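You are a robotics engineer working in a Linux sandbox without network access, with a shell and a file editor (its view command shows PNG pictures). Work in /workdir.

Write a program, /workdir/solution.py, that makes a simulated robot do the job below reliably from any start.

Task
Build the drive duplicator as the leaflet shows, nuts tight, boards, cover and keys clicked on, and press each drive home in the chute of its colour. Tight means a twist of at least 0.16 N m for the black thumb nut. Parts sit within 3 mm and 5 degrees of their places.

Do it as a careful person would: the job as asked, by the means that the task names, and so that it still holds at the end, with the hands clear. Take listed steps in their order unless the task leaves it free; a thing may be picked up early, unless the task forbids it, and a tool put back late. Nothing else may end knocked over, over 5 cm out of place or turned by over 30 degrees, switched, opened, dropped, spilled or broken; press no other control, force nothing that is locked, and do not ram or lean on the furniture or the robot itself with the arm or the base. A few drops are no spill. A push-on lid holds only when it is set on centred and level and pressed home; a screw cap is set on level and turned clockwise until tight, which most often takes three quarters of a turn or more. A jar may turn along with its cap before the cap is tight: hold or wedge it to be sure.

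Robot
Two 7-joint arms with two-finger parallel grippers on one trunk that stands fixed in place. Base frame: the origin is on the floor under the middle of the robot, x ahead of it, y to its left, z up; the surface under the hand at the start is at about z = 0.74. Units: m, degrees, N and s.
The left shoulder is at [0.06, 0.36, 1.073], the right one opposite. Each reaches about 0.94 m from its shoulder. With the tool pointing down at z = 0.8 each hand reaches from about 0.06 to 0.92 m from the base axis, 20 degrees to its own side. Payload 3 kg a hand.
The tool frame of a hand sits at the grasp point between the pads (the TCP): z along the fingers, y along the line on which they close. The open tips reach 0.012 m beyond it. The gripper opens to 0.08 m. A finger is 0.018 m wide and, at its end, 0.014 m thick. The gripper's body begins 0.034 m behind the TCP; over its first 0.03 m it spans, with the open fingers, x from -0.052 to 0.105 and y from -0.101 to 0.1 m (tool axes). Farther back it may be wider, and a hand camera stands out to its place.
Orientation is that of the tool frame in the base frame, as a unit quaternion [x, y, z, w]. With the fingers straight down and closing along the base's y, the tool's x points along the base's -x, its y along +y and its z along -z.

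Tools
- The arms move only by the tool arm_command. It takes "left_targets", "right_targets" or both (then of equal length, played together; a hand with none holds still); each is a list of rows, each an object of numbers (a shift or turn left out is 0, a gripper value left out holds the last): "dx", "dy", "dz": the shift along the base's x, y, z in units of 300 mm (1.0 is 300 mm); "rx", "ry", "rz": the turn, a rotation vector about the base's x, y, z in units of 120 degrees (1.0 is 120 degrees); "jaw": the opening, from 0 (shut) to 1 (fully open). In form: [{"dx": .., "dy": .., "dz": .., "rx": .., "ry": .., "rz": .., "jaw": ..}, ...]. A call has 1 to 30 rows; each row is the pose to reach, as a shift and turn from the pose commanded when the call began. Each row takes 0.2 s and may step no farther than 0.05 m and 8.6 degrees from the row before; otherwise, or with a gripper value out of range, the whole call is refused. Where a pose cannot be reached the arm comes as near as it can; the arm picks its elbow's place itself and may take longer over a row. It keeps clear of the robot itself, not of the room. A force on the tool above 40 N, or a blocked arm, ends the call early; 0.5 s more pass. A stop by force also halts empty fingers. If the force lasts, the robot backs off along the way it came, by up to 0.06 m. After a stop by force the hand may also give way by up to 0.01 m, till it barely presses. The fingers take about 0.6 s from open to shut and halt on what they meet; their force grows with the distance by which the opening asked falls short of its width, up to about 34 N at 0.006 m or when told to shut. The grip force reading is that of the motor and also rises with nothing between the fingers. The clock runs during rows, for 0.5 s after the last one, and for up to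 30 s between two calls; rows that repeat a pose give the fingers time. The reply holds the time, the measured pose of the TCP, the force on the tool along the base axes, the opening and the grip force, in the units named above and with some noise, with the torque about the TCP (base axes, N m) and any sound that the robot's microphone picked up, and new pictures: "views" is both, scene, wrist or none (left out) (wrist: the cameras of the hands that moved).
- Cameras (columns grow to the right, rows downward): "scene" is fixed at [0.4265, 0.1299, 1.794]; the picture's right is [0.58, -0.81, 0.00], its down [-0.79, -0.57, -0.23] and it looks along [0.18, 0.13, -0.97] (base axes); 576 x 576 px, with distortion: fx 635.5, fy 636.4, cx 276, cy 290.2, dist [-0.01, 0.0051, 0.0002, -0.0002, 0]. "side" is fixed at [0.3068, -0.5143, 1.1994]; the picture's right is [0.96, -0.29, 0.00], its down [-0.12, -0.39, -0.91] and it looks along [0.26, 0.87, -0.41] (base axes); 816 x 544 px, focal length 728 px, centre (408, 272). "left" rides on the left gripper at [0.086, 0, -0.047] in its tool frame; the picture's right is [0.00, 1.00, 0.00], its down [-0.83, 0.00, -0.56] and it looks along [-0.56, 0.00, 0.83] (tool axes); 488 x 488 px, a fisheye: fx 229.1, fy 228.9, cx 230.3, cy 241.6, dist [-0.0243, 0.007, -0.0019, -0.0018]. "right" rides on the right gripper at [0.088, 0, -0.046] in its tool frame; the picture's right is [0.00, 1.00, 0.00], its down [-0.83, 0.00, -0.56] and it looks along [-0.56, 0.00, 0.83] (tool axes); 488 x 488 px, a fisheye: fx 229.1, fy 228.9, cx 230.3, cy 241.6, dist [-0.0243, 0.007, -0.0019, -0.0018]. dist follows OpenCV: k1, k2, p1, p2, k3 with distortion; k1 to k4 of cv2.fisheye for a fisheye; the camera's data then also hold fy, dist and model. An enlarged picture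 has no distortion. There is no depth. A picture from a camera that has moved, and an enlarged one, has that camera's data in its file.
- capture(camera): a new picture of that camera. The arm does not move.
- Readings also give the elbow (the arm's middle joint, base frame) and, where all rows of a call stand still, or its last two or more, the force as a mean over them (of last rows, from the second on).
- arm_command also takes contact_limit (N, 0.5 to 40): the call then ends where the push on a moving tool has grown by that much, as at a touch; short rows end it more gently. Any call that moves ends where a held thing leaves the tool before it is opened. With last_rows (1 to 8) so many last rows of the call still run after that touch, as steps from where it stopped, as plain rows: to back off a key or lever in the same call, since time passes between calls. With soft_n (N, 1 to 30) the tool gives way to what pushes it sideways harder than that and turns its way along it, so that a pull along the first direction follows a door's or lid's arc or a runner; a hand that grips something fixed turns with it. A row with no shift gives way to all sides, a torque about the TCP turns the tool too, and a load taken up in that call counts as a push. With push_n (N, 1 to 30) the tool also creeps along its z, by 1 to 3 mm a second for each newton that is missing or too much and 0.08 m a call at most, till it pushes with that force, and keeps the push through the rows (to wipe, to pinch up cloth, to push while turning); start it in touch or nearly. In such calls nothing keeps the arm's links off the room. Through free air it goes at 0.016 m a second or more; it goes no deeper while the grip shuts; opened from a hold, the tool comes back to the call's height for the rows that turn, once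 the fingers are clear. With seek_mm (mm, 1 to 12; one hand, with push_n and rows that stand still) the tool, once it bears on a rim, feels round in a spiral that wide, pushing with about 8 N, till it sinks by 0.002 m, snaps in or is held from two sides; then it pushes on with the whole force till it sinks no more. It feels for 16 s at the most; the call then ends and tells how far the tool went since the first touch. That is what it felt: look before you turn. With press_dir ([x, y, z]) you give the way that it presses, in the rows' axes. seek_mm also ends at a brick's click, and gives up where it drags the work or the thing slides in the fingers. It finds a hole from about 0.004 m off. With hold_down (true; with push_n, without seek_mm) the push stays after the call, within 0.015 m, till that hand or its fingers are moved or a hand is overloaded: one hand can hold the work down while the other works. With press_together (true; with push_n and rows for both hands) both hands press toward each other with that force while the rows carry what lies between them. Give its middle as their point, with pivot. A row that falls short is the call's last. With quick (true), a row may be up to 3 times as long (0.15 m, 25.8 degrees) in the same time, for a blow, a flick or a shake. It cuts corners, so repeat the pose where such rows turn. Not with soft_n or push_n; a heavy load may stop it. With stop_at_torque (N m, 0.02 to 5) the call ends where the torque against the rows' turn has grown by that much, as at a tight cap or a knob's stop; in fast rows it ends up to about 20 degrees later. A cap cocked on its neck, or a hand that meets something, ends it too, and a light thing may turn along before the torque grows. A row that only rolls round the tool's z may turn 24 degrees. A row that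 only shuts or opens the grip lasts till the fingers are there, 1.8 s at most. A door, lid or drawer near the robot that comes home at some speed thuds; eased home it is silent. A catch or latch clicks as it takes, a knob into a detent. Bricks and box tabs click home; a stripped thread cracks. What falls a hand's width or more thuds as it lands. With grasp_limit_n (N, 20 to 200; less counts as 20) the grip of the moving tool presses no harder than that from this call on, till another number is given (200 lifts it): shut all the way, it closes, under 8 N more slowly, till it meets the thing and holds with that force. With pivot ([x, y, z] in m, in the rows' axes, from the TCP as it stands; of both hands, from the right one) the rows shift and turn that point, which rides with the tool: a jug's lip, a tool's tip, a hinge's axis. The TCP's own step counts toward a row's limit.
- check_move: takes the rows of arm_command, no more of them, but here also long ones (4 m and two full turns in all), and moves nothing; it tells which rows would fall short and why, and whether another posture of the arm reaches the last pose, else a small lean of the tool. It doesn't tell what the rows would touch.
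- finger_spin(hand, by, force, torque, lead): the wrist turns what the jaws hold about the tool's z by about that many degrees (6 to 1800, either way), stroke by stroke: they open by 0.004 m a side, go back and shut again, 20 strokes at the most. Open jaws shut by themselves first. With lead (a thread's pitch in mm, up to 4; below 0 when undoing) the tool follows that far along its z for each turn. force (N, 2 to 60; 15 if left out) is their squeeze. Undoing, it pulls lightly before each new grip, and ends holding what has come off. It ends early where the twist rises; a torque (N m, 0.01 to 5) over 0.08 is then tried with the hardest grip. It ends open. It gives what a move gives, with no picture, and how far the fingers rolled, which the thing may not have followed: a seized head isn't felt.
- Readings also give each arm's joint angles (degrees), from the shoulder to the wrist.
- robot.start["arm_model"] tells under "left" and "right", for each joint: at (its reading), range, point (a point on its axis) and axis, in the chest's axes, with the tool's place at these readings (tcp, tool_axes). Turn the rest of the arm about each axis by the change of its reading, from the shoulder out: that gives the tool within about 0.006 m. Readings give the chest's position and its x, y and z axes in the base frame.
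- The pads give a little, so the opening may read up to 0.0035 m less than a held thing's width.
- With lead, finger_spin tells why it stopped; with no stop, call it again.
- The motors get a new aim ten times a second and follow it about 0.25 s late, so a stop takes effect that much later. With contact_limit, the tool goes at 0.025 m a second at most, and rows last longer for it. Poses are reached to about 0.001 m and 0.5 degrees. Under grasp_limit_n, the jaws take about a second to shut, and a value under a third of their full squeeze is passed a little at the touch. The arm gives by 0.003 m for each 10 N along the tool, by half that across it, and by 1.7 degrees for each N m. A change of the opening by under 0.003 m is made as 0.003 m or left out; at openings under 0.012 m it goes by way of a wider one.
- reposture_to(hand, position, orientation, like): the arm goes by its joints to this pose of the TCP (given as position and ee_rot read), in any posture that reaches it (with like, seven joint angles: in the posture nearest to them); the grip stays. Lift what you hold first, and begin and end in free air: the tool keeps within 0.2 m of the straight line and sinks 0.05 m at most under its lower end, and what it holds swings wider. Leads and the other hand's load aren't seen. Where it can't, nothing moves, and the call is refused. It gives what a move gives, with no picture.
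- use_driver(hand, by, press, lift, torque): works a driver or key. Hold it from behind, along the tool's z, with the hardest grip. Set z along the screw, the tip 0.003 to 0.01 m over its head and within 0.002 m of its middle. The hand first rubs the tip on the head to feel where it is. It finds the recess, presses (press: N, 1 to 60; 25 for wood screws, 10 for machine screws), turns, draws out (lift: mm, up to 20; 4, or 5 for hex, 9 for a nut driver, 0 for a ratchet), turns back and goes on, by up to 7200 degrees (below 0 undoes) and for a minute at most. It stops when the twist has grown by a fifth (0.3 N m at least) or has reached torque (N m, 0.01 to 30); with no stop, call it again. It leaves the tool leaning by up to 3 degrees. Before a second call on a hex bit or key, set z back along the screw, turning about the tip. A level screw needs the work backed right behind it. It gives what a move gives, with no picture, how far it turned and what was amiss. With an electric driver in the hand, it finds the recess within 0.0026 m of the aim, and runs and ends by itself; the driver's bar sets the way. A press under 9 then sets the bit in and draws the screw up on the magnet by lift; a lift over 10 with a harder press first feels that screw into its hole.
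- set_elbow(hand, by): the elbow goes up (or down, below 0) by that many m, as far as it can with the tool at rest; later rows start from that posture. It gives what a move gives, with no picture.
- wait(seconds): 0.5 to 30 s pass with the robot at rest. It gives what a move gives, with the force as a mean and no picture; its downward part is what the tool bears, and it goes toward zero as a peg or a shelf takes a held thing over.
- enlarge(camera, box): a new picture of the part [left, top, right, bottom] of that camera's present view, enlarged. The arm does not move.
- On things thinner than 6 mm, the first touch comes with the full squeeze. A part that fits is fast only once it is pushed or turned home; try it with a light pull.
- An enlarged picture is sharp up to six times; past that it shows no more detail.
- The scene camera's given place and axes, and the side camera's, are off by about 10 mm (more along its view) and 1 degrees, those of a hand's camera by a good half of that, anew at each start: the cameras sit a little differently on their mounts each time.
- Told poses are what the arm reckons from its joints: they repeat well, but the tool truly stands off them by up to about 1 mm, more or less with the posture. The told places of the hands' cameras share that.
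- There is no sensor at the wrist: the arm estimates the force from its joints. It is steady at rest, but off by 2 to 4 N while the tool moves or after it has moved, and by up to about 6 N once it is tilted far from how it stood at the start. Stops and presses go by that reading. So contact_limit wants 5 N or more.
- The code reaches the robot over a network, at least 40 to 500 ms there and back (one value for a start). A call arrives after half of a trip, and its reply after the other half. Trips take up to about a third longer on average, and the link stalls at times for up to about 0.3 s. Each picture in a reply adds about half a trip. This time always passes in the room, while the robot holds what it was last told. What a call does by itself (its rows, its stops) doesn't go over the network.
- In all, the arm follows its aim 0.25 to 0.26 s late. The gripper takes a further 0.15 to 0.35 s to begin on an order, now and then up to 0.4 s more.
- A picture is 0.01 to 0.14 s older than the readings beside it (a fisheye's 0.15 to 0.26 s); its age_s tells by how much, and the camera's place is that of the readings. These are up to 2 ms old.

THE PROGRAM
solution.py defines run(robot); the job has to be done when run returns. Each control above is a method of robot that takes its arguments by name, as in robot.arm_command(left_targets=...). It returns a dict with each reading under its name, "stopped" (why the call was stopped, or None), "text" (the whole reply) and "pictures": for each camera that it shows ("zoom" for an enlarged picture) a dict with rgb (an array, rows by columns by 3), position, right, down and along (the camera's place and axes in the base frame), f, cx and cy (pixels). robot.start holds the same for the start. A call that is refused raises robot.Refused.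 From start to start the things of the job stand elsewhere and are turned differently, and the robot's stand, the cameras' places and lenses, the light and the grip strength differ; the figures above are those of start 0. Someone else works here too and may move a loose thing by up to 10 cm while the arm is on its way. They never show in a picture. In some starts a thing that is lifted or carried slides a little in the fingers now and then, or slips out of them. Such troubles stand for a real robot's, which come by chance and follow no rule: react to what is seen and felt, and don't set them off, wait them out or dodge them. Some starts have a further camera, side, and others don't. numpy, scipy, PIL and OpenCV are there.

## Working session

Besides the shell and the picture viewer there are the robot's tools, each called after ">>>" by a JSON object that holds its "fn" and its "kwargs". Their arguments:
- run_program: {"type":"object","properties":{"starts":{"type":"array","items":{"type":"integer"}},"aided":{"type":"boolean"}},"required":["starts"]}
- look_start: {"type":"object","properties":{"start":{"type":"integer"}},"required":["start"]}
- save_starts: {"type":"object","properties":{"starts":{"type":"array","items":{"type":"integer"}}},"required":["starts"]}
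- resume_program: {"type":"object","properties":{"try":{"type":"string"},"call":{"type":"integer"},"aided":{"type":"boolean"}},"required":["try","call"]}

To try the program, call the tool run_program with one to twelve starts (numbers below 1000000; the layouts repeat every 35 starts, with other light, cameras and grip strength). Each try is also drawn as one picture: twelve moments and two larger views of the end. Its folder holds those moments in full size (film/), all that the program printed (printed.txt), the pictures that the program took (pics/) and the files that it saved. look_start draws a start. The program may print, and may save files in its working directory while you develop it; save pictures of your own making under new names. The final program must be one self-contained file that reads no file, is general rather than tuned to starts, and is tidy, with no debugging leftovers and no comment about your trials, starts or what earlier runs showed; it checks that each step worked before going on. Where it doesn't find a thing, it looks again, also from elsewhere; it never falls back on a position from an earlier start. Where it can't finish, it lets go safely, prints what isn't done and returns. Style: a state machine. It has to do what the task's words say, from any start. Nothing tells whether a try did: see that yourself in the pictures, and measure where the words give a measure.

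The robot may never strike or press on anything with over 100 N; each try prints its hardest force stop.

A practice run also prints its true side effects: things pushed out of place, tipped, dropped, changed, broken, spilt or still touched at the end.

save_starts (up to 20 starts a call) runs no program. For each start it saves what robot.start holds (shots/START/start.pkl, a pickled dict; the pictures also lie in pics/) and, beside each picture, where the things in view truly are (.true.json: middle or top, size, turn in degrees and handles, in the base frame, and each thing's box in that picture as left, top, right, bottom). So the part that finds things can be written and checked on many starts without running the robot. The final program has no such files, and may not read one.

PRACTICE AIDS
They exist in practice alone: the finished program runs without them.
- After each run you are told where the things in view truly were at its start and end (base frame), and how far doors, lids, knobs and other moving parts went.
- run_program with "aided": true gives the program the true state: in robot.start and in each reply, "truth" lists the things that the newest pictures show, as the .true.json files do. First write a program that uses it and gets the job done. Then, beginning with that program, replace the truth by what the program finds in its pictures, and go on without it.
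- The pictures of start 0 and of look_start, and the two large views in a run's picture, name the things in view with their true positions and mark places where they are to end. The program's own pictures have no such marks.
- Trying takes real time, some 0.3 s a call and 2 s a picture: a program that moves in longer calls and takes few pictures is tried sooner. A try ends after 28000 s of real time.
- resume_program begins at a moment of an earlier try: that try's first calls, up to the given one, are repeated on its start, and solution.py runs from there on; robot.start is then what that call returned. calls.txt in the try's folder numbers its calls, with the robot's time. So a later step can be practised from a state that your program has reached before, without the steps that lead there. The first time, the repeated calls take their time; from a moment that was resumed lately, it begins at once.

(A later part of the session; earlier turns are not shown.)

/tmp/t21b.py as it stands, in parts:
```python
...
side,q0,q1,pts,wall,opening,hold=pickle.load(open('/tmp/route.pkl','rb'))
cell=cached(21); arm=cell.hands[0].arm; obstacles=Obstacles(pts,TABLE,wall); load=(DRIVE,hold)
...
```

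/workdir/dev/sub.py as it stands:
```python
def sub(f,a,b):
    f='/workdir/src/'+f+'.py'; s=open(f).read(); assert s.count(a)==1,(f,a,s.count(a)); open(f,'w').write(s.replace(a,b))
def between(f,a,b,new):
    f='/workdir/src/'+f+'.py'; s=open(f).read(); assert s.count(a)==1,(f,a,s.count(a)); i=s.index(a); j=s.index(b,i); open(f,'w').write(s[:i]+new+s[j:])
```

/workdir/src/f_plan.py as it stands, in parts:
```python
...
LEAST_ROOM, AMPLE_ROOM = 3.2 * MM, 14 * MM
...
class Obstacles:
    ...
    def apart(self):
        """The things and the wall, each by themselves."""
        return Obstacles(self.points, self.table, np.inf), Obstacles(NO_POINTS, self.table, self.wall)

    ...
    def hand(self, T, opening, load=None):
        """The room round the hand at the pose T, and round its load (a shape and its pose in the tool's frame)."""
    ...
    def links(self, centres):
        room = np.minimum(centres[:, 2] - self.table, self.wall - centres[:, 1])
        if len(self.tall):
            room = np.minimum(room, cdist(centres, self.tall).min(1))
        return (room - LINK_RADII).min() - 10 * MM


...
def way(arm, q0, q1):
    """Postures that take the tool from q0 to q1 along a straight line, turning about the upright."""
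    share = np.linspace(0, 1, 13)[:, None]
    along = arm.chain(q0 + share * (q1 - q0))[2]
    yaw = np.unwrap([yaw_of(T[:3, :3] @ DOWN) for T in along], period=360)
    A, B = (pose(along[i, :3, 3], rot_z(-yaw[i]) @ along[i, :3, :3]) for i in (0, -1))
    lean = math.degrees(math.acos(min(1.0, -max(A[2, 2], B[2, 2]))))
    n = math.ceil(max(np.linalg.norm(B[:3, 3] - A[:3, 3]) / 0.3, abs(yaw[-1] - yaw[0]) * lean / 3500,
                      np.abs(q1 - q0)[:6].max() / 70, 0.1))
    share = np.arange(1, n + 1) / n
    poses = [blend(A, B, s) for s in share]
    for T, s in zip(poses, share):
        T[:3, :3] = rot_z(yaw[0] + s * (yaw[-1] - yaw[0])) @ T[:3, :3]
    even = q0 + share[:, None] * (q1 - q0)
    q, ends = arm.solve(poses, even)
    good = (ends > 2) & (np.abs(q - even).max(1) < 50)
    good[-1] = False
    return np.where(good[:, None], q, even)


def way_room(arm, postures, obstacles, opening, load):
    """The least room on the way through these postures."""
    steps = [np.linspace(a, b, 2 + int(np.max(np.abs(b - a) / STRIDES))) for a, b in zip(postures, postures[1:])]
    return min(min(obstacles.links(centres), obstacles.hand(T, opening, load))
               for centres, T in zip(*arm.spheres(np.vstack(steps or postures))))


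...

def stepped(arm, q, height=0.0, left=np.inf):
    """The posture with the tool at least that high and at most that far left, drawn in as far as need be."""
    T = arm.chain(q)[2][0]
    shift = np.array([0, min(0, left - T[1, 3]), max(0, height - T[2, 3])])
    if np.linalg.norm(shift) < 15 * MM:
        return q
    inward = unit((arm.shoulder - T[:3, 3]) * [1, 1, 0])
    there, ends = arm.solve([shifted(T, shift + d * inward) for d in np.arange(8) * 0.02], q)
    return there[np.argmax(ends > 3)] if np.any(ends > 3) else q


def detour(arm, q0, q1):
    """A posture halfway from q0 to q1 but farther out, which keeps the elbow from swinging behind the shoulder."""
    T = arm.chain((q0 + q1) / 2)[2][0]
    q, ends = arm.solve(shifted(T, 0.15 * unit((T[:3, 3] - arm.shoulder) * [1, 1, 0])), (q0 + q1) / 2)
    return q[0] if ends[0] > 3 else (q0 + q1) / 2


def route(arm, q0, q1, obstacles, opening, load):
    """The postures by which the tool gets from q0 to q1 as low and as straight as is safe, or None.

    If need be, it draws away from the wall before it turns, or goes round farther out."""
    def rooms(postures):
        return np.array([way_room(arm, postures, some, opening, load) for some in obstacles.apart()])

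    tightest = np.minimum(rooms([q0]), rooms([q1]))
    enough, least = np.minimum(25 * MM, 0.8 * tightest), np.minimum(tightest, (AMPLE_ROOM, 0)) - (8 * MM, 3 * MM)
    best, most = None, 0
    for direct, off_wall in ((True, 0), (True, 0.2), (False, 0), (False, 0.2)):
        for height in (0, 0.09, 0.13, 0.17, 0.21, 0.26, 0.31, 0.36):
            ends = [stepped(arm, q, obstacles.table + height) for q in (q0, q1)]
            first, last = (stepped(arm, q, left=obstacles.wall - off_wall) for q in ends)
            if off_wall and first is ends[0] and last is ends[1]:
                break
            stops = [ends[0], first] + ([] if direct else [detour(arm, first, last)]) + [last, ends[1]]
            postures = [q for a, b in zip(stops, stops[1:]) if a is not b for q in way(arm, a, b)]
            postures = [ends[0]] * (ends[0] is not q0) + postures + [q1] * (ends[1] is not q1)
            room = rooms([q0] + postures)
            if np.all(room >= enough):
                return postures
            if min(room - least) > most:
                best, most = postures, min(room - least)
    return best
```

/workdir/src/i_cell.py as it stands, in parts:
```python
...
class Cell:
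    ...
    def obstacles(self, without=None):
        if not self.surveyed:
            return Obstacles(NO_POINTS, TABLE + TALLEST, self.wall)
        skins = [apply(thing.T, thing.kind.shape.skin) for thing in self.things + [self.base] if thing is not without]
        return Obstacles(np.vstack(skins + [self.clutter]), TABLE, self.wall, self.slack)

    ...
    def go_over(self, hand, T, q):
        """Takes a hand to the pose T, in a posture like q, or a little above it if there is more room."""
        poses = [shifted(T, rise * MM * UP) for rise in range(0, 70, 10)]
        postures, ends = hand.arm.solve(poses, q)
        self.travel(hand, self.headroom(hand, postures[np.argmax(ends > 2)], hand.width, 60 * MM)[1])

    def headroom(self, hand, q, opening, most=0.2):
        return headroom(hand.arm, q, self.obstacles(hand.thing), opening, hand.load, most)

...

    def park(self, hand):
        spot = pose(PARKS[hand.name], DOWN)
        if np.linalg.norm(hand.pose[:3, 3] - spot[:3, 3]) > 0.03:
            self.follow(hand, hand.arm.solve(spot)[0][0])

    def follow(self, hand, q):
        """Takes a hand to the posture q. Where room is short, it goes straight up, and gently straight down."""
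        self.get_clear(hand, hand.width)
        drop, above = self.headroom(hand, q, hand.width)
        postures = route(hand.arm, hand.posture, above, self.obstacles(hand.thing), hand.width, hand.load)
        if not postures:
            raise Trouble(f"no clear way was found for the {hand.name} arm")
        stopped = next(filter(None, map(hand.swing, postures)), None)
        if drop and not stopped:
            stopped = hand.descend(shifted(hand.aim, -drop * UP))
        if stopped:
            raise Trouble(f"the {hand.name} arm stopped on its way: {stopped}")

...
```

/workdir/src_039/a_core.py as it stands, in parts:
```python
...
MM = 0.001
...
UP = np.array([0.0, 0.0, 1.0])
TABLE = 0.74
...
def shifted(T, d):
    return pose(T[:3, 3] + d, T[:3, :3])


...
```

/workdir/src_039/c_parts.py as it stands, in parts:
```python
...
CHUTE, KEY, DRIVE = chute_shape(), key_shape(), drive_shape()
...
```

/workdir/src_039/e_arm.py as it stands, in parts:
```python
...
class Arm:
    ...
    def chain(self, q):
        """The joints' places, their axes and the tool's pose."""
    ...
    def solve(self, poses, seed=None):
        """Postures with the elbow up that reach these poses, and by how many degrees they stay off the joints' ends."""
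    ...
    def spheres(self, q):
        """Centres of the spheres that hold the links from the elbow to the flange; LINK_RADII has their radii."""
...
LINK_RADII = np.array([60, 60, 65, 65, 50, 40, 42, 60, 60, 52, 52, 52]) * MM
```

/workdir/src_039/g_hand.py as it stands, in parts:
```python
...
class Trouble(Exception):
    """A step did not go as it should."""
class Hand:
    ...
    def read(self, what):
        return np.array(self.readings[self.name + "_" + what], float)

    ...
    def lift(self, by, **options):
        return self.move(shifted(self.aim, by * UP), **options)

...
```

```bash
cd /workdir; cat >> /tmp/t21b.py <<'E'
ob=obstacles.apart()[0]
qa=stepped(arm,q1,TABLE+0.36)
print(qa.round(), arm.chain(qa)[2][0][:3,3])
for s in np.linspace(0,1,11):
    q=qa+s*(q1-qa); c,T=arm.spheres(q)
    print(round(s,1),T[0][:3,3],'links %.0f hand %.0f load %.0f'%(ob.links(c[0])*1e3,ob.hand(T[0],opening)*1e3,ob.hand(T[0],opening,load)*1e3), (cdist(c[0],ob.tall).min(1)-LINK_RADII).argmin(), ob.tall[cdist(c[0],ob.tall).min(0).argmin()])
print([(t.kind.name,t.T[:3,3]) for t in cell.things if t.kind.shape is DRIVE])
tall=cell.clutter[cell.clutter[:,2]>0.85]; print(len(tall), tall.min(0), tall.max(0))
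E
python3 /tmp/t21b.py | tail -14
```

```text
[ 12. -10.   2. 142. -17.   9.  21.] [0.604 0.213 1.1  ]
0.0 [0.604 0.213 1.1  ] links 244 hand 327 load 53 11 [0.563 0.185 0.905]
0.1 [0.607 0.204 1.09 ] links 233 hand 317 load 39 11 [0.563 0.185 0.905]
0.2 [0.61  0.198 1.079] links 222 hand 305 load 28 11 [0.563 0.185 0.905]
0.3 [0.613 0.194 1.068] links 209 hand 293 load 17 11 [0.563 0.185 0.905]
0.4 [0.615 0.191 1.056] links 197 hand 281 load 5 11 [0.563 0.185 0.905]
0.5 [0.616 0.19  1.043] links 184 hand 267 load -8 11 [0.563 0.185 0.905]
0.6 [0.616 0.192 1.03 ] links 170 hand 253 load -13 11 [0.563 0.185 0.905]
0.7 [0.616 0.195 1.015] links 156 hand 239 load -10 11 [0.563 0.185 0.905]
0.8 [0.613 0.199 1.   ] links 143 hand 225 load -4 11 [0.563 0.185 0.905]
0.9 [0.61  0.205 0.985] links 130 hand 210 load 6 11 [0.563 0.185 0.905]
1.0 [0.604 0.213 0.969] links 117 hand 54 load 18 11 [0.563 0.185 0.905]
[('orange drive', array([ 0.775, -0.042,  0.742])), ('teal drive', array([ 0.827, -0.038,  0.742]))]
1344 [ 0.602 -0.336  0.852] [0.973 0.406 0.915]
```

```bash
cd /workdir; cat > /tmp/ed.py <<'E'
exec(open('/workdir/dev/sub.py').read())
sub('f_plan','''    n = math.ceil(max(np.linalg.norm(B[:3, 3] - A[:3, 3]) / 0.3, abs(yaw[-1] - yaw[0]) * lean / 3500,
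                      np.abs(q1 - q0)[:6].max() / 70, 0.1))
''','''    line = B[:3, 3] - A[:3, 3]
    bulge = np.linalg.norm((along[6, :3, 3] - A[:3, 3] - line / 2)[:2]) / (6 * MM + np.linalg.norm(line[:2]) / 4)
    n = math.ceil(max(np.linalg.norm(line) / 0.3, abs(yaw[-1] - yaw[0]) * lean / 3500, math.sqrt(bulge),
                      np.abs(q1 - q0)[:6].max() / 70, 0.1))
''')
sub('f_plan','''            stops = [ends[0], first] + ([] if direct else [detour(arm, first, last)]) + [last, ends[1]]
            postures = [q for a, b in zip(stops, stops[1:]) if a is not b for q in way(arm, a, b)]
            postures = [ends[0]] * (ends[0] is not q0) + postures + [q1] * (ends[1] is not q1)
''','''            stops = [q0, ends[0], first] + ([] if direct else [detour(arm, first, last)]) + [last, ends[1], q1]
            postures = [q for a, b in zip(stops, stops[1:]) if a is not b for q in way(arm, a, b)]
''')
E
python3 /tmp/ed.py; awk 'length>120{print FILENAME": "FNR}' src/*.py; cat /tmp/trav1.txt | cut -c1-200; timeout 560 python3 dev/trav.py 21 24 18 22 7 | cut -c1-200
```

```text
10 ~teal_drive:43 | swings 90 things 15 (with display) wall 6 creeps [] cpu 11
11 ~cover:15 | swings 86 things 14 (with red key) wall 8 creeps [] cpu 11
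21 ~cover:15 TROUBLE with teal drive: no clear way was found for the left arm | swings 94 things 14 (with teal chute) wall 14 creeps [] cpu 14
24 ~thumb_nut:8 ~thumb_nut:8 ~switch_board:16 | swings 78 things 13 (with red key) wall 3 creeps [] cpu 13
18  | swings 74 things 13 (with cover) wall 35 creeps [] cpu 10
22  | swings 82 things 12 (with yellow key) wall 14 creeps [] cpu 14
7 ~switch_board:37 | swings 98 things 15 (with display) wall 6 creeps [] cpu 15
```

```bash
cd /workdir; cat dev/ld.py; grep -n "bulge\|stops = " src/f_plan.py; cat dev/sub.py; python3 /tmp/t21b.py | head -0; cat > /tmp/t21c.py <<'E'
exec(open('/tmp/t21b.py').read().split("print(q0.round()")[0])
def rooms(postures): return np.array([way_room(arm, postures, some, opening, load) for some in obstacles.apart()])
qa=stepped(arm,q1,TABLE+0.36); W=[qa]+list(way(arm,qa,q1)); print(np.array(W).round()); print([rooms([a,b]) for a,b in zip(W,W[1:])])
print(route(arm,q0,q1,obstacles,opening,load))
E
python3 /tmp/t21c.py
```

```text
import sys,glob,pickle
sys.path.insert(0,'/workdir/dev')
for _p in sorted(glob.glob('/workdir/src/*.py')):
    exec(compile(open(_p).read(),_p,'exec'))
from mont import mont
np.set_printoptions(precision=3,suppress=True,linewidth=170)
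def recs(run,pat='*',start='*'):
    out=[]
    for f in sorted(glob.glob(f'/workdir/runs/{int(run):03d}_start{start}/p[0-9]*_{pat}.pkl')):
        r=pickle.load(open(f,'rb'))
        if r['pic']['rgb'].ndim<3: r['pic']['rgb']=cv2.imdecode(r['pic']['rgb'],1)
        r['v']=View(r['pic'])
        if 'fix' in r: r['v'].T=r['v'].told@r['fix']; r['v'].tool=r['tool']; r['v'].screens=[(PALM if a else FINGER,T,g) for a,T,g in r['screens']]
        r['tag']=r['tag']; r['n']=int(f.split('/')[-1][1:].split('_')[0]); out.append(r)
    return out
def bgr(v): return np.ascontiguousarray((v.rgb if hasattr(v,'rgb') else v)[...,::-1])
def lab(im,t):
    im=im.copy(); cv2.putText(im,str(t),(3,14),0,0.5,(255,0,255),1); return im
def draw(v,items,im=None,match=False):
    im=bgr(v).copy() if im is None else im
    for shape,T,*scr in items:
        o=Outline(v,shape,T,scr[0] if scr else (),most=3000)
        if len(o.index)<1: continue
        o.match(max(2,0.5*o.scale))
        for u,f,t in zip(o.uv,o.offset,o.trust):
            ok=abs(f)<0.7+0.25*o.scale and t>0.3
            x,y=int(round(u[0])),int(round(u[1]))
            im[y:y+1,x:x+1]=(255,0,255) if ok else (0,255,255)
    return im
def ortho(v,T,x0,x1,y0,y1,z,res,grid=5,plane='xy'):
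    xs=np.arange(x0,x1,res);ys=np.arange(y1,y0,-res);X,Y=np.meshgrid(xs,ys);Z=np.full(X.shape,z)
    G=np.stack({'xy':[X,Y,Z],'xz':[X,Z,Y],'yz':[Z,X,Y]}[plane],-1)*MM
    uv=v.project(apply(T,G)).astype(np.float32)
    im=cv2.remap(bgr(v),uv[...,0],uv[...,1],cv2.INTER_CUBIC)
    im=(255*(im/255.)**0.75).astype(np.uint8)
    if grid:
        for x in np.arange(math.ceil(x0/grid)*grid,x1,grid):
            for y in np.arange(math.ceil(y0/grid)*grid,y1,grid):
                cv2.drawMarker(im,(int(round((x-x0)/res)),int(round((y1-y)/res))),(255,0,255),cv2.MARKER_CROSS,3)
            if x%(2*grid)==0: cv2.putText(im,'%g'%x,(int((x-x0)/res)-8,im.shape[0]-3),0,0.4,(255,0,255),1)
        for y in np.arange(math.ceil(y0/grid)*grid,y1,grid): cv2.putText(im,'%g'%y,(0,int((y1-y)/res)+4),0,0.4,(255,0,255),1)
    return im
def truthpose(r,name,k=0):
    t=[t for t in r['truth'] if t['name']==name][k]
    return pose([*t['centre'][:2],t['foot_top_z'][0]],rot_z(t['yaw']))
157:    bulge = np.linalg.norm((along[6, :3, 3] - A[:3, 3] - line / 2)[:2]) / (6 * MM + np.linalg.norm(line[:2]) / 4)
158:    n = math.ceil(max(np.linalg.norm(line) / 0.3, abs(yaw[-1] - yaw[0]) * lean / 3500, math.sqrt(bulge),
224:            stops = [q0, ends[0], first] + ([] if direct else [detour(arm, first, last)]) + [last, ends[1], q1]
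def sub(f,a,b):
    f='/workdir/src/'+f+'.py'; s=open(f).read(); assert s.count(a)==1,(f,a,s.count(a)); open(f,'w').write(s.replace(a,b))
def between(f,a,b,new):
    f='/workdir/src/'+f+'.py'; s=open(f).read(); assert s.count(a)==1,(f,a,s.count(a)); i=s.index(a); j=s.index(b,i); open(f,'w').write(s[:i]+new+s[j:])
[[ 12. -10.   2. 142. -17.   9.  21.]
 [  9.  -6.   2. 143. -30.   3.  31.]
 [ 24.   2.  -3. 142.  25.  -6. -15.]
 [ 30.   8.  -5. 143.  46. -14. -32.]]
[array([0.019, 0.127]), array([-0.013,  0.13 ]), array([-0.012,  0.082])]
NoneException ignored on flushing sys.stdout:
BrokenPipeError: [Errno 32] Broken pipe
```

```bash
cd /workdir; cat > /tmp/ed.py <<'E'
exec(open('/workdir/dev/sub.py').read())
sub('f_plan','''    line = B[:3, 3] - A[:3, 3]
    bulge = np.linalg.norm((along[6, :3, 3] - A[:3, 3] - line / 2)[:2]) / (6 * MM + np.linalg.norm(line[:2]) / 4)
    n = math.ceil(max(np.linalg.norm(line) / 0.3, abs(yaw[-1] - yaw[0]) * lean / 3500, math.sqrt(bulge),
''','''    n = math.ceil(max(np.linalg.norm(B[:3, 3] - A[:3, 3]) / 0.3, abs(yaw[-1] - yaw[0]) * lean / 3500,
''')
between('f_plan','def headroom(','def stepped(','''def headroom(arm, q, obstacles, opening, load, least, most):
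    """How far the tool has to rise from the posture q to have ample room, or else the most; and the posture there."""
    rises, T, found = np.arange(0, most + MM, 10 * MM), arm.chain(q)[2][0], []
    postures, ends = arm.solve([shifted(T, rise * UP) for rise in rises], q)
    postures[0], ends[0] = q, np.inf
    for rise, posture in zip(rises[ends > 2], postures[ends > 2]):
        found.append((way_room(arm, [posture], obstacles.apart()[0], opening, load), -rise, posture))
        if found[-1][0] > AMPLE_ROOM and rise >= least:
            return rise, posture
    _, fall, posture = max(found)
    return -fall, posture


''')
sub('i_cell',"hand.width, 60 * MM)[1])","hand.width, most=60 * MM)[1])")
between('i_cell','    def headroom(self','    def park(','''    def headroom(self, hand, q, opening, least=0.0, most=0.2):
        return headroom(hand.arm, q, self.obstacles(hand.thing), opening, hand.load, least, most)

    def get_clear(self, hand, opening, least=0.0):
        """Lifts a hand until it has ample room at this opening."""
        rise, _ = self.headroom(hand, hand.posture, opening, least)
        if rise and hand.lift(rise):
            raise Trouble(f"the {hand.name} arm did not get clear")

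''')
sub('i_cell','''        self.get_clear(hand, hand.width)
        drop, above = self.headroom(hand, q, hand.width)
        postures = route(hand.arm, hand.posture, above, self.obstacles(hand.thing), hand.width, hand.load)
        if not postures:
''','''        for up, down in ((0, 0), (0, 0.06), (0.06, 0.06), (0, 0.12)):
            self.get_clear(hand, hand.width, up)
            drop, above = self.headroom(hand, q, hand.width, down)
            postures = route(hand.arm, hand.posture, above, self.obstacles(hand.thing), hand.width, hand.load)
            if postures:
                break
        else:
''')
E
python3 /tmp/ed.py; awk 'length>120{print FILENAME": "FNR}' src/*.py; timeout 560 python3 dev/trav.py 21 | cut -c1-200;  cat /tmp/trav1.txt | cut -c1-200
```

```text
21 ~cover:15 | swings 96 things 14 (with teal chute) wall 14 creeps [(70, 'with teal drive')] cpu 15
10 ~teal_drive:43 | swings 90 things 15 (with display) wall 6 creeps [] cpu 11
11 ~cover:15 | swings 86 things 14 (with red key) wall 8 creeps [] cpu 11
12 teal_drive:21 | swings 115 things 12 (to connector board) wall 13 creeps [] cpu 16
13 ~clamp_bar:32 | swings 84 things 12 (to connector board) wall 15 creeps [] cpu 12
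14 ~clamp_bar:11 ~teal_drive:19 | swings 95 things 14 (with thumb nut) wall 15 creeps [] cpu 15
15 ~clamp_bar:11 ~thumb_nut:8 ~display:22 ~cover:26 | swings 148 things 12 (with thumb nut) wall 14 creeps [] cpu 19
27 ~orange_drive:1 ~teal_drive:0 ~thumb_nut:14 ~red_key:26 | swings 109 things 14 (with white key) wall 7 creeps [] cpu 17
```

```bash
cd /workdir; ls runs | awk -F_ '{a[$1]=a[$1]" "substr($2,6)} END{for(k in a) print k, a[k]}' | sort | tail -22; du -sh runs; df -h /workdir | tail -1; cat dev/e0.py; cat dev/build.py; cat /tmp/trav1.txt | tail -n +8| cut -c1-200
```

```text
017  0 1
018  0 1
019  0 1 2 3 4 5 6
020  1 3 6
021  0 2 3 4 5 7 8
022  10 11 12 13 14 15 9
023  13 15 17 20 22 23 27
024  1 13 22 6
025  13 22 6
026  16 18 19 21 24 25 26
027  26
028  28 29 30 31 32 33 34
029  30
030  1 34 6
031  1 29 31 6
032  35 37 38 39 40 42 43
034  35
035  44 47 49 51 52 58 62
036  13 22 23 4 6
037  13 23 4 6
038  13 22 23 6
039  65 69 70 75 87 93 97
14G	runs
/dev/vda        252G   15G   67G  19% /

import sys,glob,re
parts=sorted(glob.glob('/workdir/src/*.py'))
if len(sys.argv)>1:
    parts=parts+['/workdir/dev/hooks.py']+[a for a in sys.argv[1:] if a.endswith('.py')]
s='\n\n'.join(open(p).read().strip('\n')+'\n' for p in parts)
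if len(sys.argv)==1: s=re.sub(r'(?m)^ +self\.(report|spin)\(.*\n','',s)
open('/workdir/solution.py','w').write(s)
28 ~thumb_nut:8 ~cover:27 | swings 101 things 11 (with cover) wall 7 creeps [] cpu 14
```

```bash
cd /workdir; pkill -f trav.py; cat dev/hooks.py; python3 dev/build.py dev/e0.py; python3 -c "
import solution; print('ok')"; python3 -m pyflakes solution.py 2>/dev/null | head
```

```text
import pickle, time, os
NAMES={'duplicator base':BASE,'orange drive chute':ORANGE_CHUTE,'teal drive chute':TEAL_CHUTE,'clamp bar':CLAMP,'connector board':CONNECTOR,'target drive':ORANGE_DRIVE,'source drive':TEAL_DRIVE,'black thumb nut':NUT,'switch board':SWITCH,'display module':DISPLAY,'switch cover':COVER,'white key cap':WHITE_KEY,'red key cap':RED_KEY,'yellow key cap':YELLOW_KEY}
def things_of(tr): return [Thing(NAMES[t['name']],pose([*t['centre'][:2],t['foot_top_z'][0]],rot_z(t['yaw']))) for t in tr if t['name'] in NAMES]
class DEV:
    n=0; calls=0; tag='x'; truth={}; log=open('log.txt','w'); t0=time.time(); seen=[]; keep=True; survey=True; all={}
def note(*a):
    print(*[np.round(x,2) if isinstance(x,np.ndarray) else ('%.2f'%x if isinstance(x,float) else x) for x in a],file=DEV.log,flush=True)
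def extra(r):
    return ' | '.join(l for l in r['text'].split('\n') if l.strip() and not l.startswith(('left_','right_','chest','clock','left joints','right joints','stops so','hardest','stopped in')))
_call=Hand.call
def call(self,control,**a):
    try: r=_call(self,control,**a)
    except Trouble as e:
        note('   REFUSED',control,str(e)[:200]); raise
    DEV.calls+=1
    if 'truth' in r:
        DEV.seen=r['truth']; DEV.all.update({(t['name'],round(t['centre'][0]*20),round(t['centre'][1]*20)):t for t in DEV.seen})
    if control not in('enlarge','capture','wait') and (DEV.tag!='tighten' or extra(r) and 'torque' not in extra(r) or r['stopped'] and 'torque' not in r['stopped']):
        o={k:v for k,v in a.items() if k not in('hand','position','orientation','like') and 'targets' not in k}
        note('   #%d %.1f %s %s'%(DEV.calls,r['clock'],self.name[0],control[:4]),o or '',np.round(self.pose[:3,3]*1000,1),'F',np.round(self.read('ft_force'),1),'w%.1f'%(self.width*1000),'g%.0f'%self.read('gripper_force'),extra(r)[:400],*(['STOP:',r['stopped'][:90]] if r['stopped'] else []))
    return r
Hand.call=call
_view=Hand.view
def view(self,picture):
    v=_view(self,picture); v.n=DEV.n
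    if DEV.keep and (DEV.tag!='survey' or DEV.survey):
        pic=dict(picture); pic['rgb']=cv2.imencode('.webp',np.ascontiguousarray(pic['rgb']),[cv2.IMWRITE_WEBP_QUALITY,101 if DEV.keep=='exact' else 97])[1]
        pickle.dump(dict(tag=DEV.tag,cam=self.name,pic=pic,fix=self.fix,tool=v.tool,w=self.width,truth=DEV.seen,screens=[(s is PALM,T,g) for s,T,g in v.screens]),open('p%03d_%s.pkl'%(DEV.n,DEV.tag),'wb'))
    DEV.n+=1
    return v
Hand.view=view

def true_pose(kind,T):
    c=[t for t in DEV.seen if NAMES.get(t['name']) is kind.part]
    if not c: return None
    m=apply(T,kind.shape.middle); t=min(c,key=lambda t:np.linalg.norm(np.subtract(t['centre'],m)))
    d=(np.r_[t['centre'][:2],t['foot_top_z'][0]]-np.r_[m[:2],T[2,3]])/MM
    y=0. if kind.round else min((wrap(t['yaw']-yaw_of(T)+u) for u in kind.turns),key=abs)
    return 'true-est %s y%.1f foot%.1f'%(np.round(d,1),y,(t['foot_top_z'][0]-TABLE)/MM)
def report(self,what,T,*a):
    note(' ',what,*a,true_pose(self.plan.thing.kind,T) or '',*(['base',true_pose(BASE,self.cell.base.T)] if what=='align' else []))
Job.report=report
def _wrap(name):
    f=getattr(Job,name)
    def g(self,*a):
        DEV.tag=name
        if name=='sight':
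            p=self.plan; note('==',form(p.thing.kind),'->',self.seat.name if self.seat else 'spot',p.hand.name,'cost',float(p.cost),'w',p.grip.width*1e3,'at',(p.grip.T[:3,3]/MM).round(0),'z',p.grip.T[:3,2],'askew',round(angle_between(p.grip.T,p.grip.first)),'call',DEV.calls,'pic',DEV.n,'t %.0f'%(time.time()-DEV.t0))
        try: return f(self,*a)
        except Trouble as e:
            note('!! TROUBLE in',name,':',e); raise
        except Exception as e:
            import traceback; note('!! EXCEPTION in',name,':',repr(e),traceback.format_exc()); raise
    g.__name__=name
    setattr(Job,name,g)
for _n in ('survey','choose','sight','pick','carry','set_down','align','insert','tighten','inspect','press','recover','put_aside','let_go','seat_part','take_off','review','finish','resurvey'):
    if hasattr(Job,_n): _wrap(_n)

import hashlib
KINDS={k.name:k for k in NAMES.values()}
def cache_file(st):
    return '/workdir/dev/cache/%s.pkl'%hashlib.md5(repr(np.round(np.r_[st['left_position'],st['right_position'],st['pictures']['scene']['position']],3).tolist()).encode()).hexdigest()[:10]
def cached_survey():
    _survey=Cell.survey
    def survey(self):
        st=self.hands[0].robot.start
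        f=cache_file(st)
        if not os.path.exists(f):
            _survey(self)
            pickle.dump(dict(things=[(t.kind.name,t.T) for t in [self.base]+self.things],clutter=self.clutter,wall=self.wall,hands=[(h.fix,h.grey) for h in self.hands]),open(f,'wb'))
            return
        C=pickle.load(open(f,'rb')); self.base,*self.things=[Thing(KINDS[n],T) for n,T in C['things']]
        self.clutter,self.wall,self.surveyed=C['clutter'],C['wall'],True
        for h,(h.fix,h.grey) in zip(self.hands,C['hands']): pass
        self.surveyed=False; self.note_scene(); self.surveyed=True
    Cell.survey=survey
def in_base(kind,T):
    b=[t for t in DEV.seen if 'base' in t['name']]; c=[t for t in DEV.seen if NAMES.get(t['name']) is kind.part]
    if not b or not c: return ''
    t=min(c,key=lambda t:np.linalg.norm(np.subtract(t['centre'],T[:3,3]))); B=pose([*b[0]['centre'][:2],TABLE],rot_z(b[0]['yaw']))
    return 'inB %s y%.1f'%(np.round(apply(inv(B),[*t['centre'][:2],t['foot_top_z'][0]])/MM,1),wrap(t['yaw']-b[0]['yaw']))
def report(self,what,T,*a):
    k=self.thing.kind
    if what=='base': self.support=a[0]; return
    note(' ',what,*a,true_pose(k,T) or '',*(['base',true_pose(BASE,self.cell.base.T)] if what in('align','spin') else [in_base(k,T)] if what!='sight' else []))
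Job.report=report

def spin(self,tight,end):
    if len(tight)==29: note('  spin early stops',[i for i,t in enumerate(tight) if t])
    if len(tight)>29:
        DEV.seen=self.hand.call("enlarge",camera=self.hand.name,box=[130,200,330,400]).get("truth",[])
        note('  spin',len(tight),tight[-1],[t["yaw"] for t in DEV.seen if ("nut" in t["name"] or "clamp" in t["name"]) and np.linalg.norm(np.subtract(t["centre"],end[:3,3]))<0.03])
Job.spin=spin
_recover=Job.recover
def recover(self):
    k=self.thing.kind.part if self.thing else None; DEV.all={}
    try: return _recover(self)
    finally:
        note('!! after recover:',[(t['name'],[round(c*1000) for c in t['centre']],t['yaw'],t['tilt']) for t in DEV.all.values() if NAMES.get(t['name']) is k or t['tilt']>3],'missing',[m.name for m in self.cell.missing()] if self.cell.base else '')
recover.__name__='recover'; Job.recover=recover

def form(k): return k.name+('/O' if k is OVERTURNED_NUT else '' if k not in LIES else '/L%d'%[l for l in LIES if l.part is k.part].index(k))
_examine=Cell.examine
def examine(self,thing):
    tag=DEV.tag; DEV.tag='examine'; was=(form(thing.kind),(thing.T[:2,3]*1e3).round(0),DEV.n); t0=time.time(); ok=_examine(self,thing); DEV.tag=tag
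    t=[t for t in DEV.seen if NAMES.get(t['name']) is thing.kind.part and np.linalg.norm(np.subtract(t['centre'][:2],thing.T[:2,3]))<0.04]
    note('!! examine',*was,'->',ok,form(thing.kind),'z%.1f t%.0f y%.0f'%((thing.T[2,3]-TABLE)*1e3,math.degrees(math.acos(min(1,thing.T[2,2]))),yaw_of(thing.T)),'P'*thing.perched,'true',[(x['tilt'],x['yaw'],round((x['centre'][2]-TABLE)*1e3)) for x in t],'%.0fs'%(time.time()-t0))
    return ok
Cell.examine=examine

_face=Cell.face
def face(self,drive,views):
    n=DEV.n; lead=label_lead(views,drive,[t for t in self.things if t is not drive]); _face(self,drive,views)
    t=[t for t in DEV.all.values() if NAMES.get(t['name']) is drive.kind and np.linalg.norm(np.subtract(t['centre'][:2],drive.T[:2,3]))<0.02]
    note('!! face',drive.kind.name,'lead %.2f'%lead,'pics',DEV.n-n,'err',[round(wrap(x['yaw']-yaw_of(drive.T))) for x in t])
Cell.face=face
_plan=Cell.plan
def plan(self,seats):
    if not self.slack:
        DEV.plans=getattr(DEV,'plans',0)+1
        pickle.dump(dict(things=[(form(t.kind),t.T,SEATS.index(t.seat) if t.seat else None,t.relays,t.perched) for t in [self.base]+self.things],clutter=self.clutter if DEV.plans==1 else None,wall=self.wall,mishaps=self.mishaps,seats=[SEATS.index(s) for s in seats],hands=[(h.fix,h.grey) for h in self.hands]),open('cell%02d.pkl'%DEV.plans,'wb'))
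        if DEV.plans==1: note('!! wall %.3f'%self.wall,'clutter',len(self.clutter))
    return _plan(self,seats)
Cell.plan=plan

_find_leads=Cell.find_leads
def find_leads(self):
    L=_find_leads(self); note('!! leads',[(T[:2,3]*1e3).round(0).tolist() for T in L],'for',[m.name for m in self.missing()]); return L
Cell.find_leads=find_leads
_overhead=Cell.overhead
def overhead(self):
    v=_overhead(self); DEV.over=getattr(DEV,'over',0)+1; cv2.imwrite('over%02d.png'%DEV.over,v.rgb[...,::-1]); return v
Cell.overhead=overhead
ok
```

>>> {"fn": "run_program", "kwargs": {"starts": [56,45,50,59,63,55,67], "aided": true}}

```text
start 56: the program ran to its end; ended at 1519 s after 1204 calls; force stops 0; side effects: none; picture: runs/040_start56/film.png
truly, at the start (base frame, m): duplicator base middle [0.604, 0.163, 0.759], turned -9.0 degrees; orange drive chute middle [0.754, 0.15, 0.766], turned -91.0 degrees; teal drive chute middle [0.822, 0.159, 0.766], turned -96.0 degrees; clamp bar middle [0.692, 0.335, 0.747], turned -99.0 degrees; clamp bar middle [0.753, 0.392, 0.747], turned -63.0 degrees; connector board middle [0.39, 0.049, 0.747], turned -165.0 degrees; target drive middle [0.775, -0.042, 0.817], turned -85.0 degrees; connector board middle [0.645, -0.033, 0.747], turned -159.0 degrees; source drive middle [0.827, -0.037, 0.817], turned -85.0 degrees; black thumb nut middle [0.698, -0.124, 0.746], turned -56.0 degrees; black thumb nut middle [0.52, -0.082, 0.746], turned -57.0 degrees; switch board middle [0.542, 0.374, 0.751], turned -107.0 degrees; display module middle [0.469, 0.343, 0.748], turned -66.0 degrees; switch cover middle [0.61, 0.372, 0.748], turned -90.0 degrees; white key cap middle [0.741, 0.493, 0.746], turned 122.0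 degrees; red key cap middle [0.715, 0.278, 0.746], turned -102.0 degrees
truly, at the end (base frame, m): duplicator base middle [0.604, 0.164, 0.759], turned -9.0 degrees; orange drive chute middle [0.604, 0.169, 0.776], turned -8.0 degrees; teal drive chute middle [0.611, 0.213, 0.776], turned 171.0 degrees; clamp bar middle [0.695, 0.177, 0.758], turned -9.0 degrees; clamp bar middle [0.521, 0.204, 0.758], turned 172.0 degrees; connector board middle [0.611, 0.212, 0.757], turned -9.0 degrees; target drive middle [0.604, 0.169, 0.832], turned -9.0 degrees; connector board middle [0.604, 0.169, 0.757], turned -9.0 degrees; source drive middle [0.611, 0.212, 0.832], turned -9.0 degrees; black thumb nut middle [0.521, 0.204, 0.772], turned -128.0 degrees; black thumb nut middle [0.695, 0.177, 0.772], turned -117.0 degrees; switch board middle [0.597, 0.117, 0.761], turned -8.0 degrees; display module middle [0.563, 0.122, 0.767], turned -8.0 degrees; switch cover middle [0.597, 0.117, 0.758], turned -8.0 degrees; white key cap middle [0.599, 0.117, 0.773], turned 54.0 degrees; red key cap middle [0.622, 0.114, 0.773], turned -79.0 degrees

start 45: the program ran to its end; ended at 1553 s after 1145 calls; force stops 0; side effects: none; picture: runs/040_start45/film.png
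truly, at the start (base frame, m): duplicator base middle [0.669, 0.14, 0.759], turned -90.0 degrees; orange drive chute middle [0.824, 0.12, 0.766], turned -90.0 degrees; teal drive chute middle [0.918, 0.171, 0.766], turned -84.0 degrees; clamp bar middle [0.808, 0.292, 0.747], turned -24.0 degrees; clamp bar middle [0.659, 0.515, 0.747], turned -117.0 degrees; connector board middle [0.622, -0.046, 0.747], turned 0.0 degrees; target drive middle [0.863, -0.058, 0.817], turned -102.0 degrees; connector board middle [0.533, -0.028, 0.747], turned -67.0 degrees; source drive middle [0.914, -0.069, 0.817], turned -102.0 degrees; black thumb nut middle [0.747, -0.048, 0.746], turned -34.0 degrees; black thumb nut middle [0.519, 0.097, 0.746], turned 123.0 degrees; switch board middle [0.648, 0.408, 0.751], turned 38.0 degrees; display module middle [0.74, 0.321, 0.748], turned 21.0 degrees; switch cover middle [0.861, 0.377, 0.748], turned 4.0 degrees; white key cap middle [0.686, 0.317, 0.746], turned -10.0 degrees; red key cap middle [0.637, 0.265, 0.746], turned -180.0 degrees
truly, at the end (base frame, m): duplicator base middle [0.672, 0.139, 0.759], turned -90.0 degrees; orange drive chute middle [0.677, 0.14, 0.776], turned -90.0 degrees; teal drive chute middle [0.721, 0.139, 0.776], turned -90.0 degrees; clamp bar middle [0.699, 0.228, 0.758], turned -90.0 degrees; clamp bar middle [0.698, 0.052, 0.758], turned 89.0 degrees; connector board middle [0.721, 0.139, 0.757], turned -90.0 degrees; target drive middle [0.677, 0.139, 0.832], turned -90.0 degrees; connector board middle [0.677, 0.139, 0.757], turned -90.0 degrees; source drive middle [0.721, 0.139, 0.832], turned -90.0 degrees; black thumb nut middle [0.699, 0.051, 0.772], turned -137.0 degrees; black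 thumb nut middle [0.699, 0.227, 0.772], turned -19.0 degrees; switch board middle [0.625, 0.139, 0.761], turned -90.0 degrees; display module middle [0.625, 0.173, 0.766], turned 90.0 degrees; switch cover middle [0.625, 0.139, 0.758], turned -90.0 degrees; white key cap middle [0.625, 0.137, 0.773], turned 49.0 degrees; red key cap middle [0.625, 0.113, 0.773], turned 137.0 degrees

start 50: the program ran to its end; ended at 1780 s after 1216 calls; force stops 0; side effects: none; picture: runs/040_start50/film.png
truly, at the start (base frame, m): duplicator base middle [0.523, 0.096, 0.759], turned -60.0 degrees; orange drive chute middle [0.801, 0.165, 0.766], turned -81.0 degrees; teal drive chute middle [0.868, 0.097, 0.766], turned -90.0 degrees; clamp bar middle [0.861, 0.314, 0.747], turned -109.0 degrees; clamp bar middle [0.519, 0.413, 0.747], turned -12.0 degrees; connector board middle [0.624, -0.102, 0.747], turned -92.0 degrees; target drive middle [0.722, -0.119, 0.817], turned -120.0 degrees; connector board middle [0.726, 0.16, 0.747], turned 104.0 degrees; source drive middle [0.767, -0.145, 0.817], turned -120.0 degrees; black thumb nut middle [0.697, -0.004, 0.746], turned -39.0 degrees; black thumb nut middle [0.788, 0.004, 0.746], turned 103.0 degrees; switch board middle [0.645, 0.335, 0.751], turned -127.0 degrees; display module middle [0.77, 0.495, 0.748], turned -37.0 degrees; switch cover middle [0.923, 0.412, 0.748], turned -41.0 degrees; white key cap middle [0.674, 0.139, 0.746], turned -44.0 degrees; red key cap middle [0.738, 0.321, 0.746], turned -152.0 degrees
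truly, at the end (base frame, m): duplicator base middle [0.523, 0.097, 0.759], turned -60.0 degrees; orange drive chute middle [0.527, 0.099, 0.776], turned -60.0 degrees; teal drive chute middle [0.565, 0.121, 0.776], turned 120.0 degrees; clamp bar middle [0.503, 0.186, 0.758], turned 120.0 degrees; clamp bar middle [0.59, 0.033, 0.758], turned -61.0 degrees; connector board middle [0.527, 0.099, 0.757], turned -60.0 degrees; target drive middle [0.527, 0.099, 0.832], turned -60.0 degrees; connector board middle [0.566, 0.121, 0.757], turned -61.0 degrees; source drive middle [0.566, 0.121, 0.832], turned -60.0 degrees; black thumb nut middle [0.59, 0.033, 0.772], turned 92.0 degrees; black thumb nut middle [0.503, 0.186, 0.772], turned -92.0 degrees; switch board middle [0.482, 0.073, 0.761], turned -60.0 degrees; display module middle [0.465, 0.103, 0.767], turned 120.0 degrees; switch cover middle [0.482, 0.073, 0.758], turned -61.0 degrees; white key cap middle [0.483, 0.072, 0.773], turned 55.0 degrees; red key cap middle [0.495, 0.051, 0.773], turned 66.0 degrees

start 59: the program ran to its end; ended at 1670 s after 1079 calls; force stops 0; side effects: none; picture: runs/040_start59/film.png
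truly, at the start (base frame, m): duplicator base middle [0.612, 0.228, 0.759], turned -97.0 degrees; orange drive chute middle [0.755, 0.194, 0.766], turned -86.0 degrees; teal drive chute middle [0.817, 0.194, 0.766], turned -92.0 degrees; clamp bar middle [0.763, 0.371, 0.747], turned -86.0 degrees; clamp bar middle [0.666, 0.372, 0.747], turned -90.0 degrees; connector board middle [0.536, 0.027, 0.747], turned -13.0 degrees; target drive middle [0.762, 0.006, 0.817], turned -86.0 degrees; connector board middle [0.466, 0.21, 0.747], turned -103.0 degrees; source drive middle [0.814, 0.01, 0.817], turned -86.0 degrees; black thumb nut middle [0.699, 0.03, 0.746], turned -64.0 degrees; black thumb nut middle [0.692, -0.04, 0.746], turned 169.0 degrees; switch board middle [0.562, 0.564, 0.751], turned 149.0 degrees; display module middle [0.664, 0.428, 0.748], turned 65.0 degrees; switch cover middle [0.337, 0.346, 0.748], turned -78.0 degrees; white key cap middle [0.508, 0.372, 0.746], turned 2.0 degrees; red key cap middle [0.547, 0.483, 0.746], turned -13.0 degrees
truly, at the end (base frame, m): duplicator base middle [0.612, 0.228, 0.759], turned -97.0 degrees; orange drive chute middle [0.617, 0.227, 0.776], turned -97.0 degrees; teal drive chute middle [0.661, 0.221, 0.776], turned -97.0 degrees; clamp bar middle [0.65, 0.312, 0.758], turned -97.0 degrees; clamp bar middle [0.628, 0.136, 0.758], turned -98.0 degrees; connector board middle [0.617, 0.227, 0.757], turned -97.0 degrees; target drive middle [0.617, 0.227, 0.832], turned -97.0 degrees; connector board middle [0.66, 0.222, 0.757], turned -97.0 degrees; source drive middle [0.66, 0.222, 0.832], turned -97.0 degrees; black thumb nut middle [0.628, 0.137, 0.772], turned 143.0 degrees; black thumb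 nut middle [0.649, 0.312, 0.772], turned 121.0 degrees; switch board middle [0.565, 0.233, 0.761], turned -97.0 degrees; display module middle [0.569, 0.267, 0.767], turned 84.0 degrees; switch cover middle [0.565, 0.233, 0.758], turned -97.0 degrees; white key cap middle [0.565, 0.231, 0.773], turned -45.0 degrees; red key cap middle [0.562, 0.208, 0.773], turned -42.0 degrees

start 63: the program ran to its end; ended at 1767 s after 1184 calls; force stops 0; side effects: none; picture: runs/040_start63/film.png
truly, at the start (base frame, m): duplicator base middle [0.601, 0.16, 0.759], turned -95.0 degrees; orange drive chute middle [0.735, 0.154, 0.766], turned -95.0 degrees; teal drive chute middle [0.804, 0.14, 0.766], turned -92.0 degrees; clamp bar middle [0.815, 0.309, 0.747], turned 19.0 degrees; clamp bar middle [0.526, 0.378, 0.747], turned 170.0 degrees; connector board middle [0.679, -0.08, 0.747], turned 180.0 degrees; target drive middle [0.763, -0.04, 0.817], turned -90.0 degrees; connector board middle [0.533, -0.047, 0.747], turned 134.0 degrees; source drive middle [0.815, -0.04, 0.817], turned -90.0 degrees; black thumb nut middle [0.787, -0.138, 0.746], turned -8.0 degrees; black thumb nut middle [0.674, 0.001, 0.746], turned -37.0 degrees; switch board middle [0.787, 0.467, 0.751], turned 168.0 degrees; display module middle [0.701, 0.311, 0.748], turned -146.0 degrees; switch cover middle [0.525, 0.512, 0.748], turned 21.0 degrees; white key cap middle [0.706, 0.526, 0.746], turned -111.0 degrees; red key cap middle [0.469, 0.097, 0.746], turned 168.0 degrees
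truly, at the end (base frame, m): duplicator base middle [0.601, 0.16, 0.759], turned -95.0 degrees; orange drive chute middle [0.605, 0.159, 0.776], turned -95.0 degrees; teal drive chute middle [0.649, 0.156, 0.776], turned 85.0 degrees; clamp bar middle [0.62, 0.069, 0.758], turned -95.0 degrees; clamp bar middle [0.635, 0.245, 0.758], turned 85.0 degrees; connector board middle [0.649, 0.156, 0.757], turned -95.0 degrees; target drive middle [0.606, 0.159, 0.832], turned -95.0 degrees; connector board middle [0.606, 0.159, 0.757], turned -95.0 degrees; source drive middle [0.649, 0.156, 0.832], turned -95.0 degrees; black thumb nut middle [0.635, 0.245, 0.772], turned 152.0 degrees; black thumb nut middle [0.62, 0.07, 0.772], turned -61.0 degrees; switch board middle [0.554, 0.164, 0.761], turned -95.0 degrees; display module middle [0.557, 0.197, 0.767], turned -94.0 degrees; switch cover middle [0.554, 0.164, 0.758], turned -95.0 degrees; white key cap middle [0.554, 0.162, 0.773], turned 84.0 degrees; red key cap middle [0.552, 0.138, 0.773], turned 130.0 degrees

start 55: the program ran to its end; ended at 1517 s after 1127 calls; force stops 0; side effects: none; picture: runs/040_start55/film.png
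truly, at the start (base frame, m): duplicator base middle [0.647, 0.173, 0.759], turned -90.0 degrees; orange drive chute middle [0.759, 0.163, 0.766], turned -92.0 degrees; teal drive chute middle [0.822, 0.168, 0.766], turned -90.0 degrees; clamp bar middle [0.653, 0.366, 0.747], turned -38.0 degrees; clamp bar middle [0.588, 0.384, 0.747], turned -178.0 degrees; connector board middle [0.616, -0.058, 0.747], turned 78.0 degrees; target drive middle [0.76, -0.024, 0.817], turned -88.0 degrees; connector board middle [0.471, -0.056, 0.747], turned 13.0 degrees; source drive middle [0.812, -0.022, 0.817], turned -88.0 degrees; black thumb nut middle [0.903, -0.106, 0.746], turned 168.0 degrees; black thumb nut middle [0.84, -0.135, 0.746], turned 64.0 degrees; switch board middle [0.539, 0.382, 0.751], turned -88.0 degrees; display module middle [0.717, 0.546, 0.748], turned -30.0 degrees; switch cover middle [0.471, 0.361, 0.748], turned -88.0 degrees; white key cap middle [0.723, 0.365, 0.746], turned 164.0 degrees; red key cap middle [0.423, 0.158, 0.746], turned -13.0 degrees
truly, at the end (base frame, m): duplicator base middle [0.647, 0.173, 0.759], turned -90.0 degrees; orange drive chute middle [0.652, 0.174, 0.776], turned -90.0 degrees; teal drive chute middle [0.696, 0.174, 0.776], turned -90.0 degrees; clamp bar middle [0.673, 0.261, 0.758], turned -90.0 degrees; clamp bar middle [0.674, 0.085, 0.758], turned 89.0 degrees; connector board middle [0.696, 0.173, 0.757], turned -90.0 degrees; target drive middle [0.652, 0.173, 0.832], turned -90.0 degrees; connector board middle [0.652, 0.173, 0.757], turned -90.0 degrees; source drive middle [0.696, 0.173, 0.832], turned -90.0 degrees; black thumb nut middle [0.674, 0.085, 0.772], turned 39.0 degrees; black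 thumb nut middle [0.673, 0.261, 0.772], turned 27.0 degrees; switch board middle [0.6, 0.173, 0.761], turned -90.0 degrees; display module middle [0.6, 0.207, 0.767], turned 90.0 degrees; switch cover middle [0.6, 0.173, 0.758], turned -90.0 degrees; white key cap middle [0.6, 0.171, 0.773], turned 15.0 degrees; red key cap middle [0.6, 0.147, 0.773], turned -9.0 degrees

start 67: the program ran to its end; ended at 1458 s after 1061 calls; force stops 0; side effects: none; picture: runs/040_start67/film.png
truly, at the start (base frame, m): duplicator base middle [0.615, 0.162, 0.759], turned -90.0 degrees; orange drive chute middle [0.745, 0.177, 0.766], turned 94.0 degrees; teal drive chute middle [0.815, 0.17, 0.766], turned -93.0 degrees; clamp bar middle [0.552, 0.337, 0.747], turned 177.0 degrees; clamp bar middle [0.682, 0.541, 0.747], turned -75.0 degrees; connector board middle [0.612, -0.037, 0.747], turned -96.0 degrees; target drive middle [0.764, -0.027, 0.817], turned -111.0 degrees; connector board middle [0.365, 0.023, 0.747], turned 127.0 degrees; source drive middle [0.812, -0.045, 0.817], turned -111.0 degrees; black thumb nut middle [0.538, -0.035, 0.746], turned 180.0 degrees; black thumb nut middle [0.491, 0.118, 0.746], turned -168.0 degrees; switch board middle [0.438, 0.299, 0.751], turned 18.0 degrees; display module middle [0.691, 0.342, 0.748], turned 0.0 degrees; switch cover middle [0.411, 0.451, 0.748], turned -156.0 degrees; white key cap middle [0.814, 0.464, 0.746], turned -49.0 degrees; red key cap middle [0.619, 0.339, 0.746], turned 136.0 degrees
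truly, at the end (base frame, m): duplicator base middle [0.615, 0.162, 0.759], turned -90.0 degrees; orange drive chute middle [0.62, 0.162, 0.776], turned 90.0 degrees; teal drive chute middle [0.664, 0.162, 0.776], turned 90.0 degrees; clamp bar middle [0.642, 0.25, 0.758], turned 89.0 degrees; clamp bar middle [0.643, 0.075, 0.758], turned 89.0 degrees; connector board middle [0.62, 0.162, 0.757], turned -90.0 degrees; target drive middle [0.62, 0.162, 0.832], turned -90.0 degrees; connector board middle [0.664, 0.162, 0.757], turned -90.0 degrees; source drive middle [0.664, 0.162, 0.832], turned -89.0 degrees; black thumb nut middle [0.642, 0.074, 0.772], turned 84.0 degrees; black thumb nut middle [0.641, 0.25, 0.772], turned -113.0 degrees; switch board middle [0.568, 0.162, 0.761], turned -90.0 degrees; display module middle [0.568, 0.196, 0.767], turned -90.0 degrees; switch cover middle [0.568, 0.162, 0.758], turned -90.0 degrees; white key cap middle [0.568, 0.16, 0.773], turned -161.0 degrees; red key cap middle [0.568, 0.136, 0.773], turned 174.0 degrees
```

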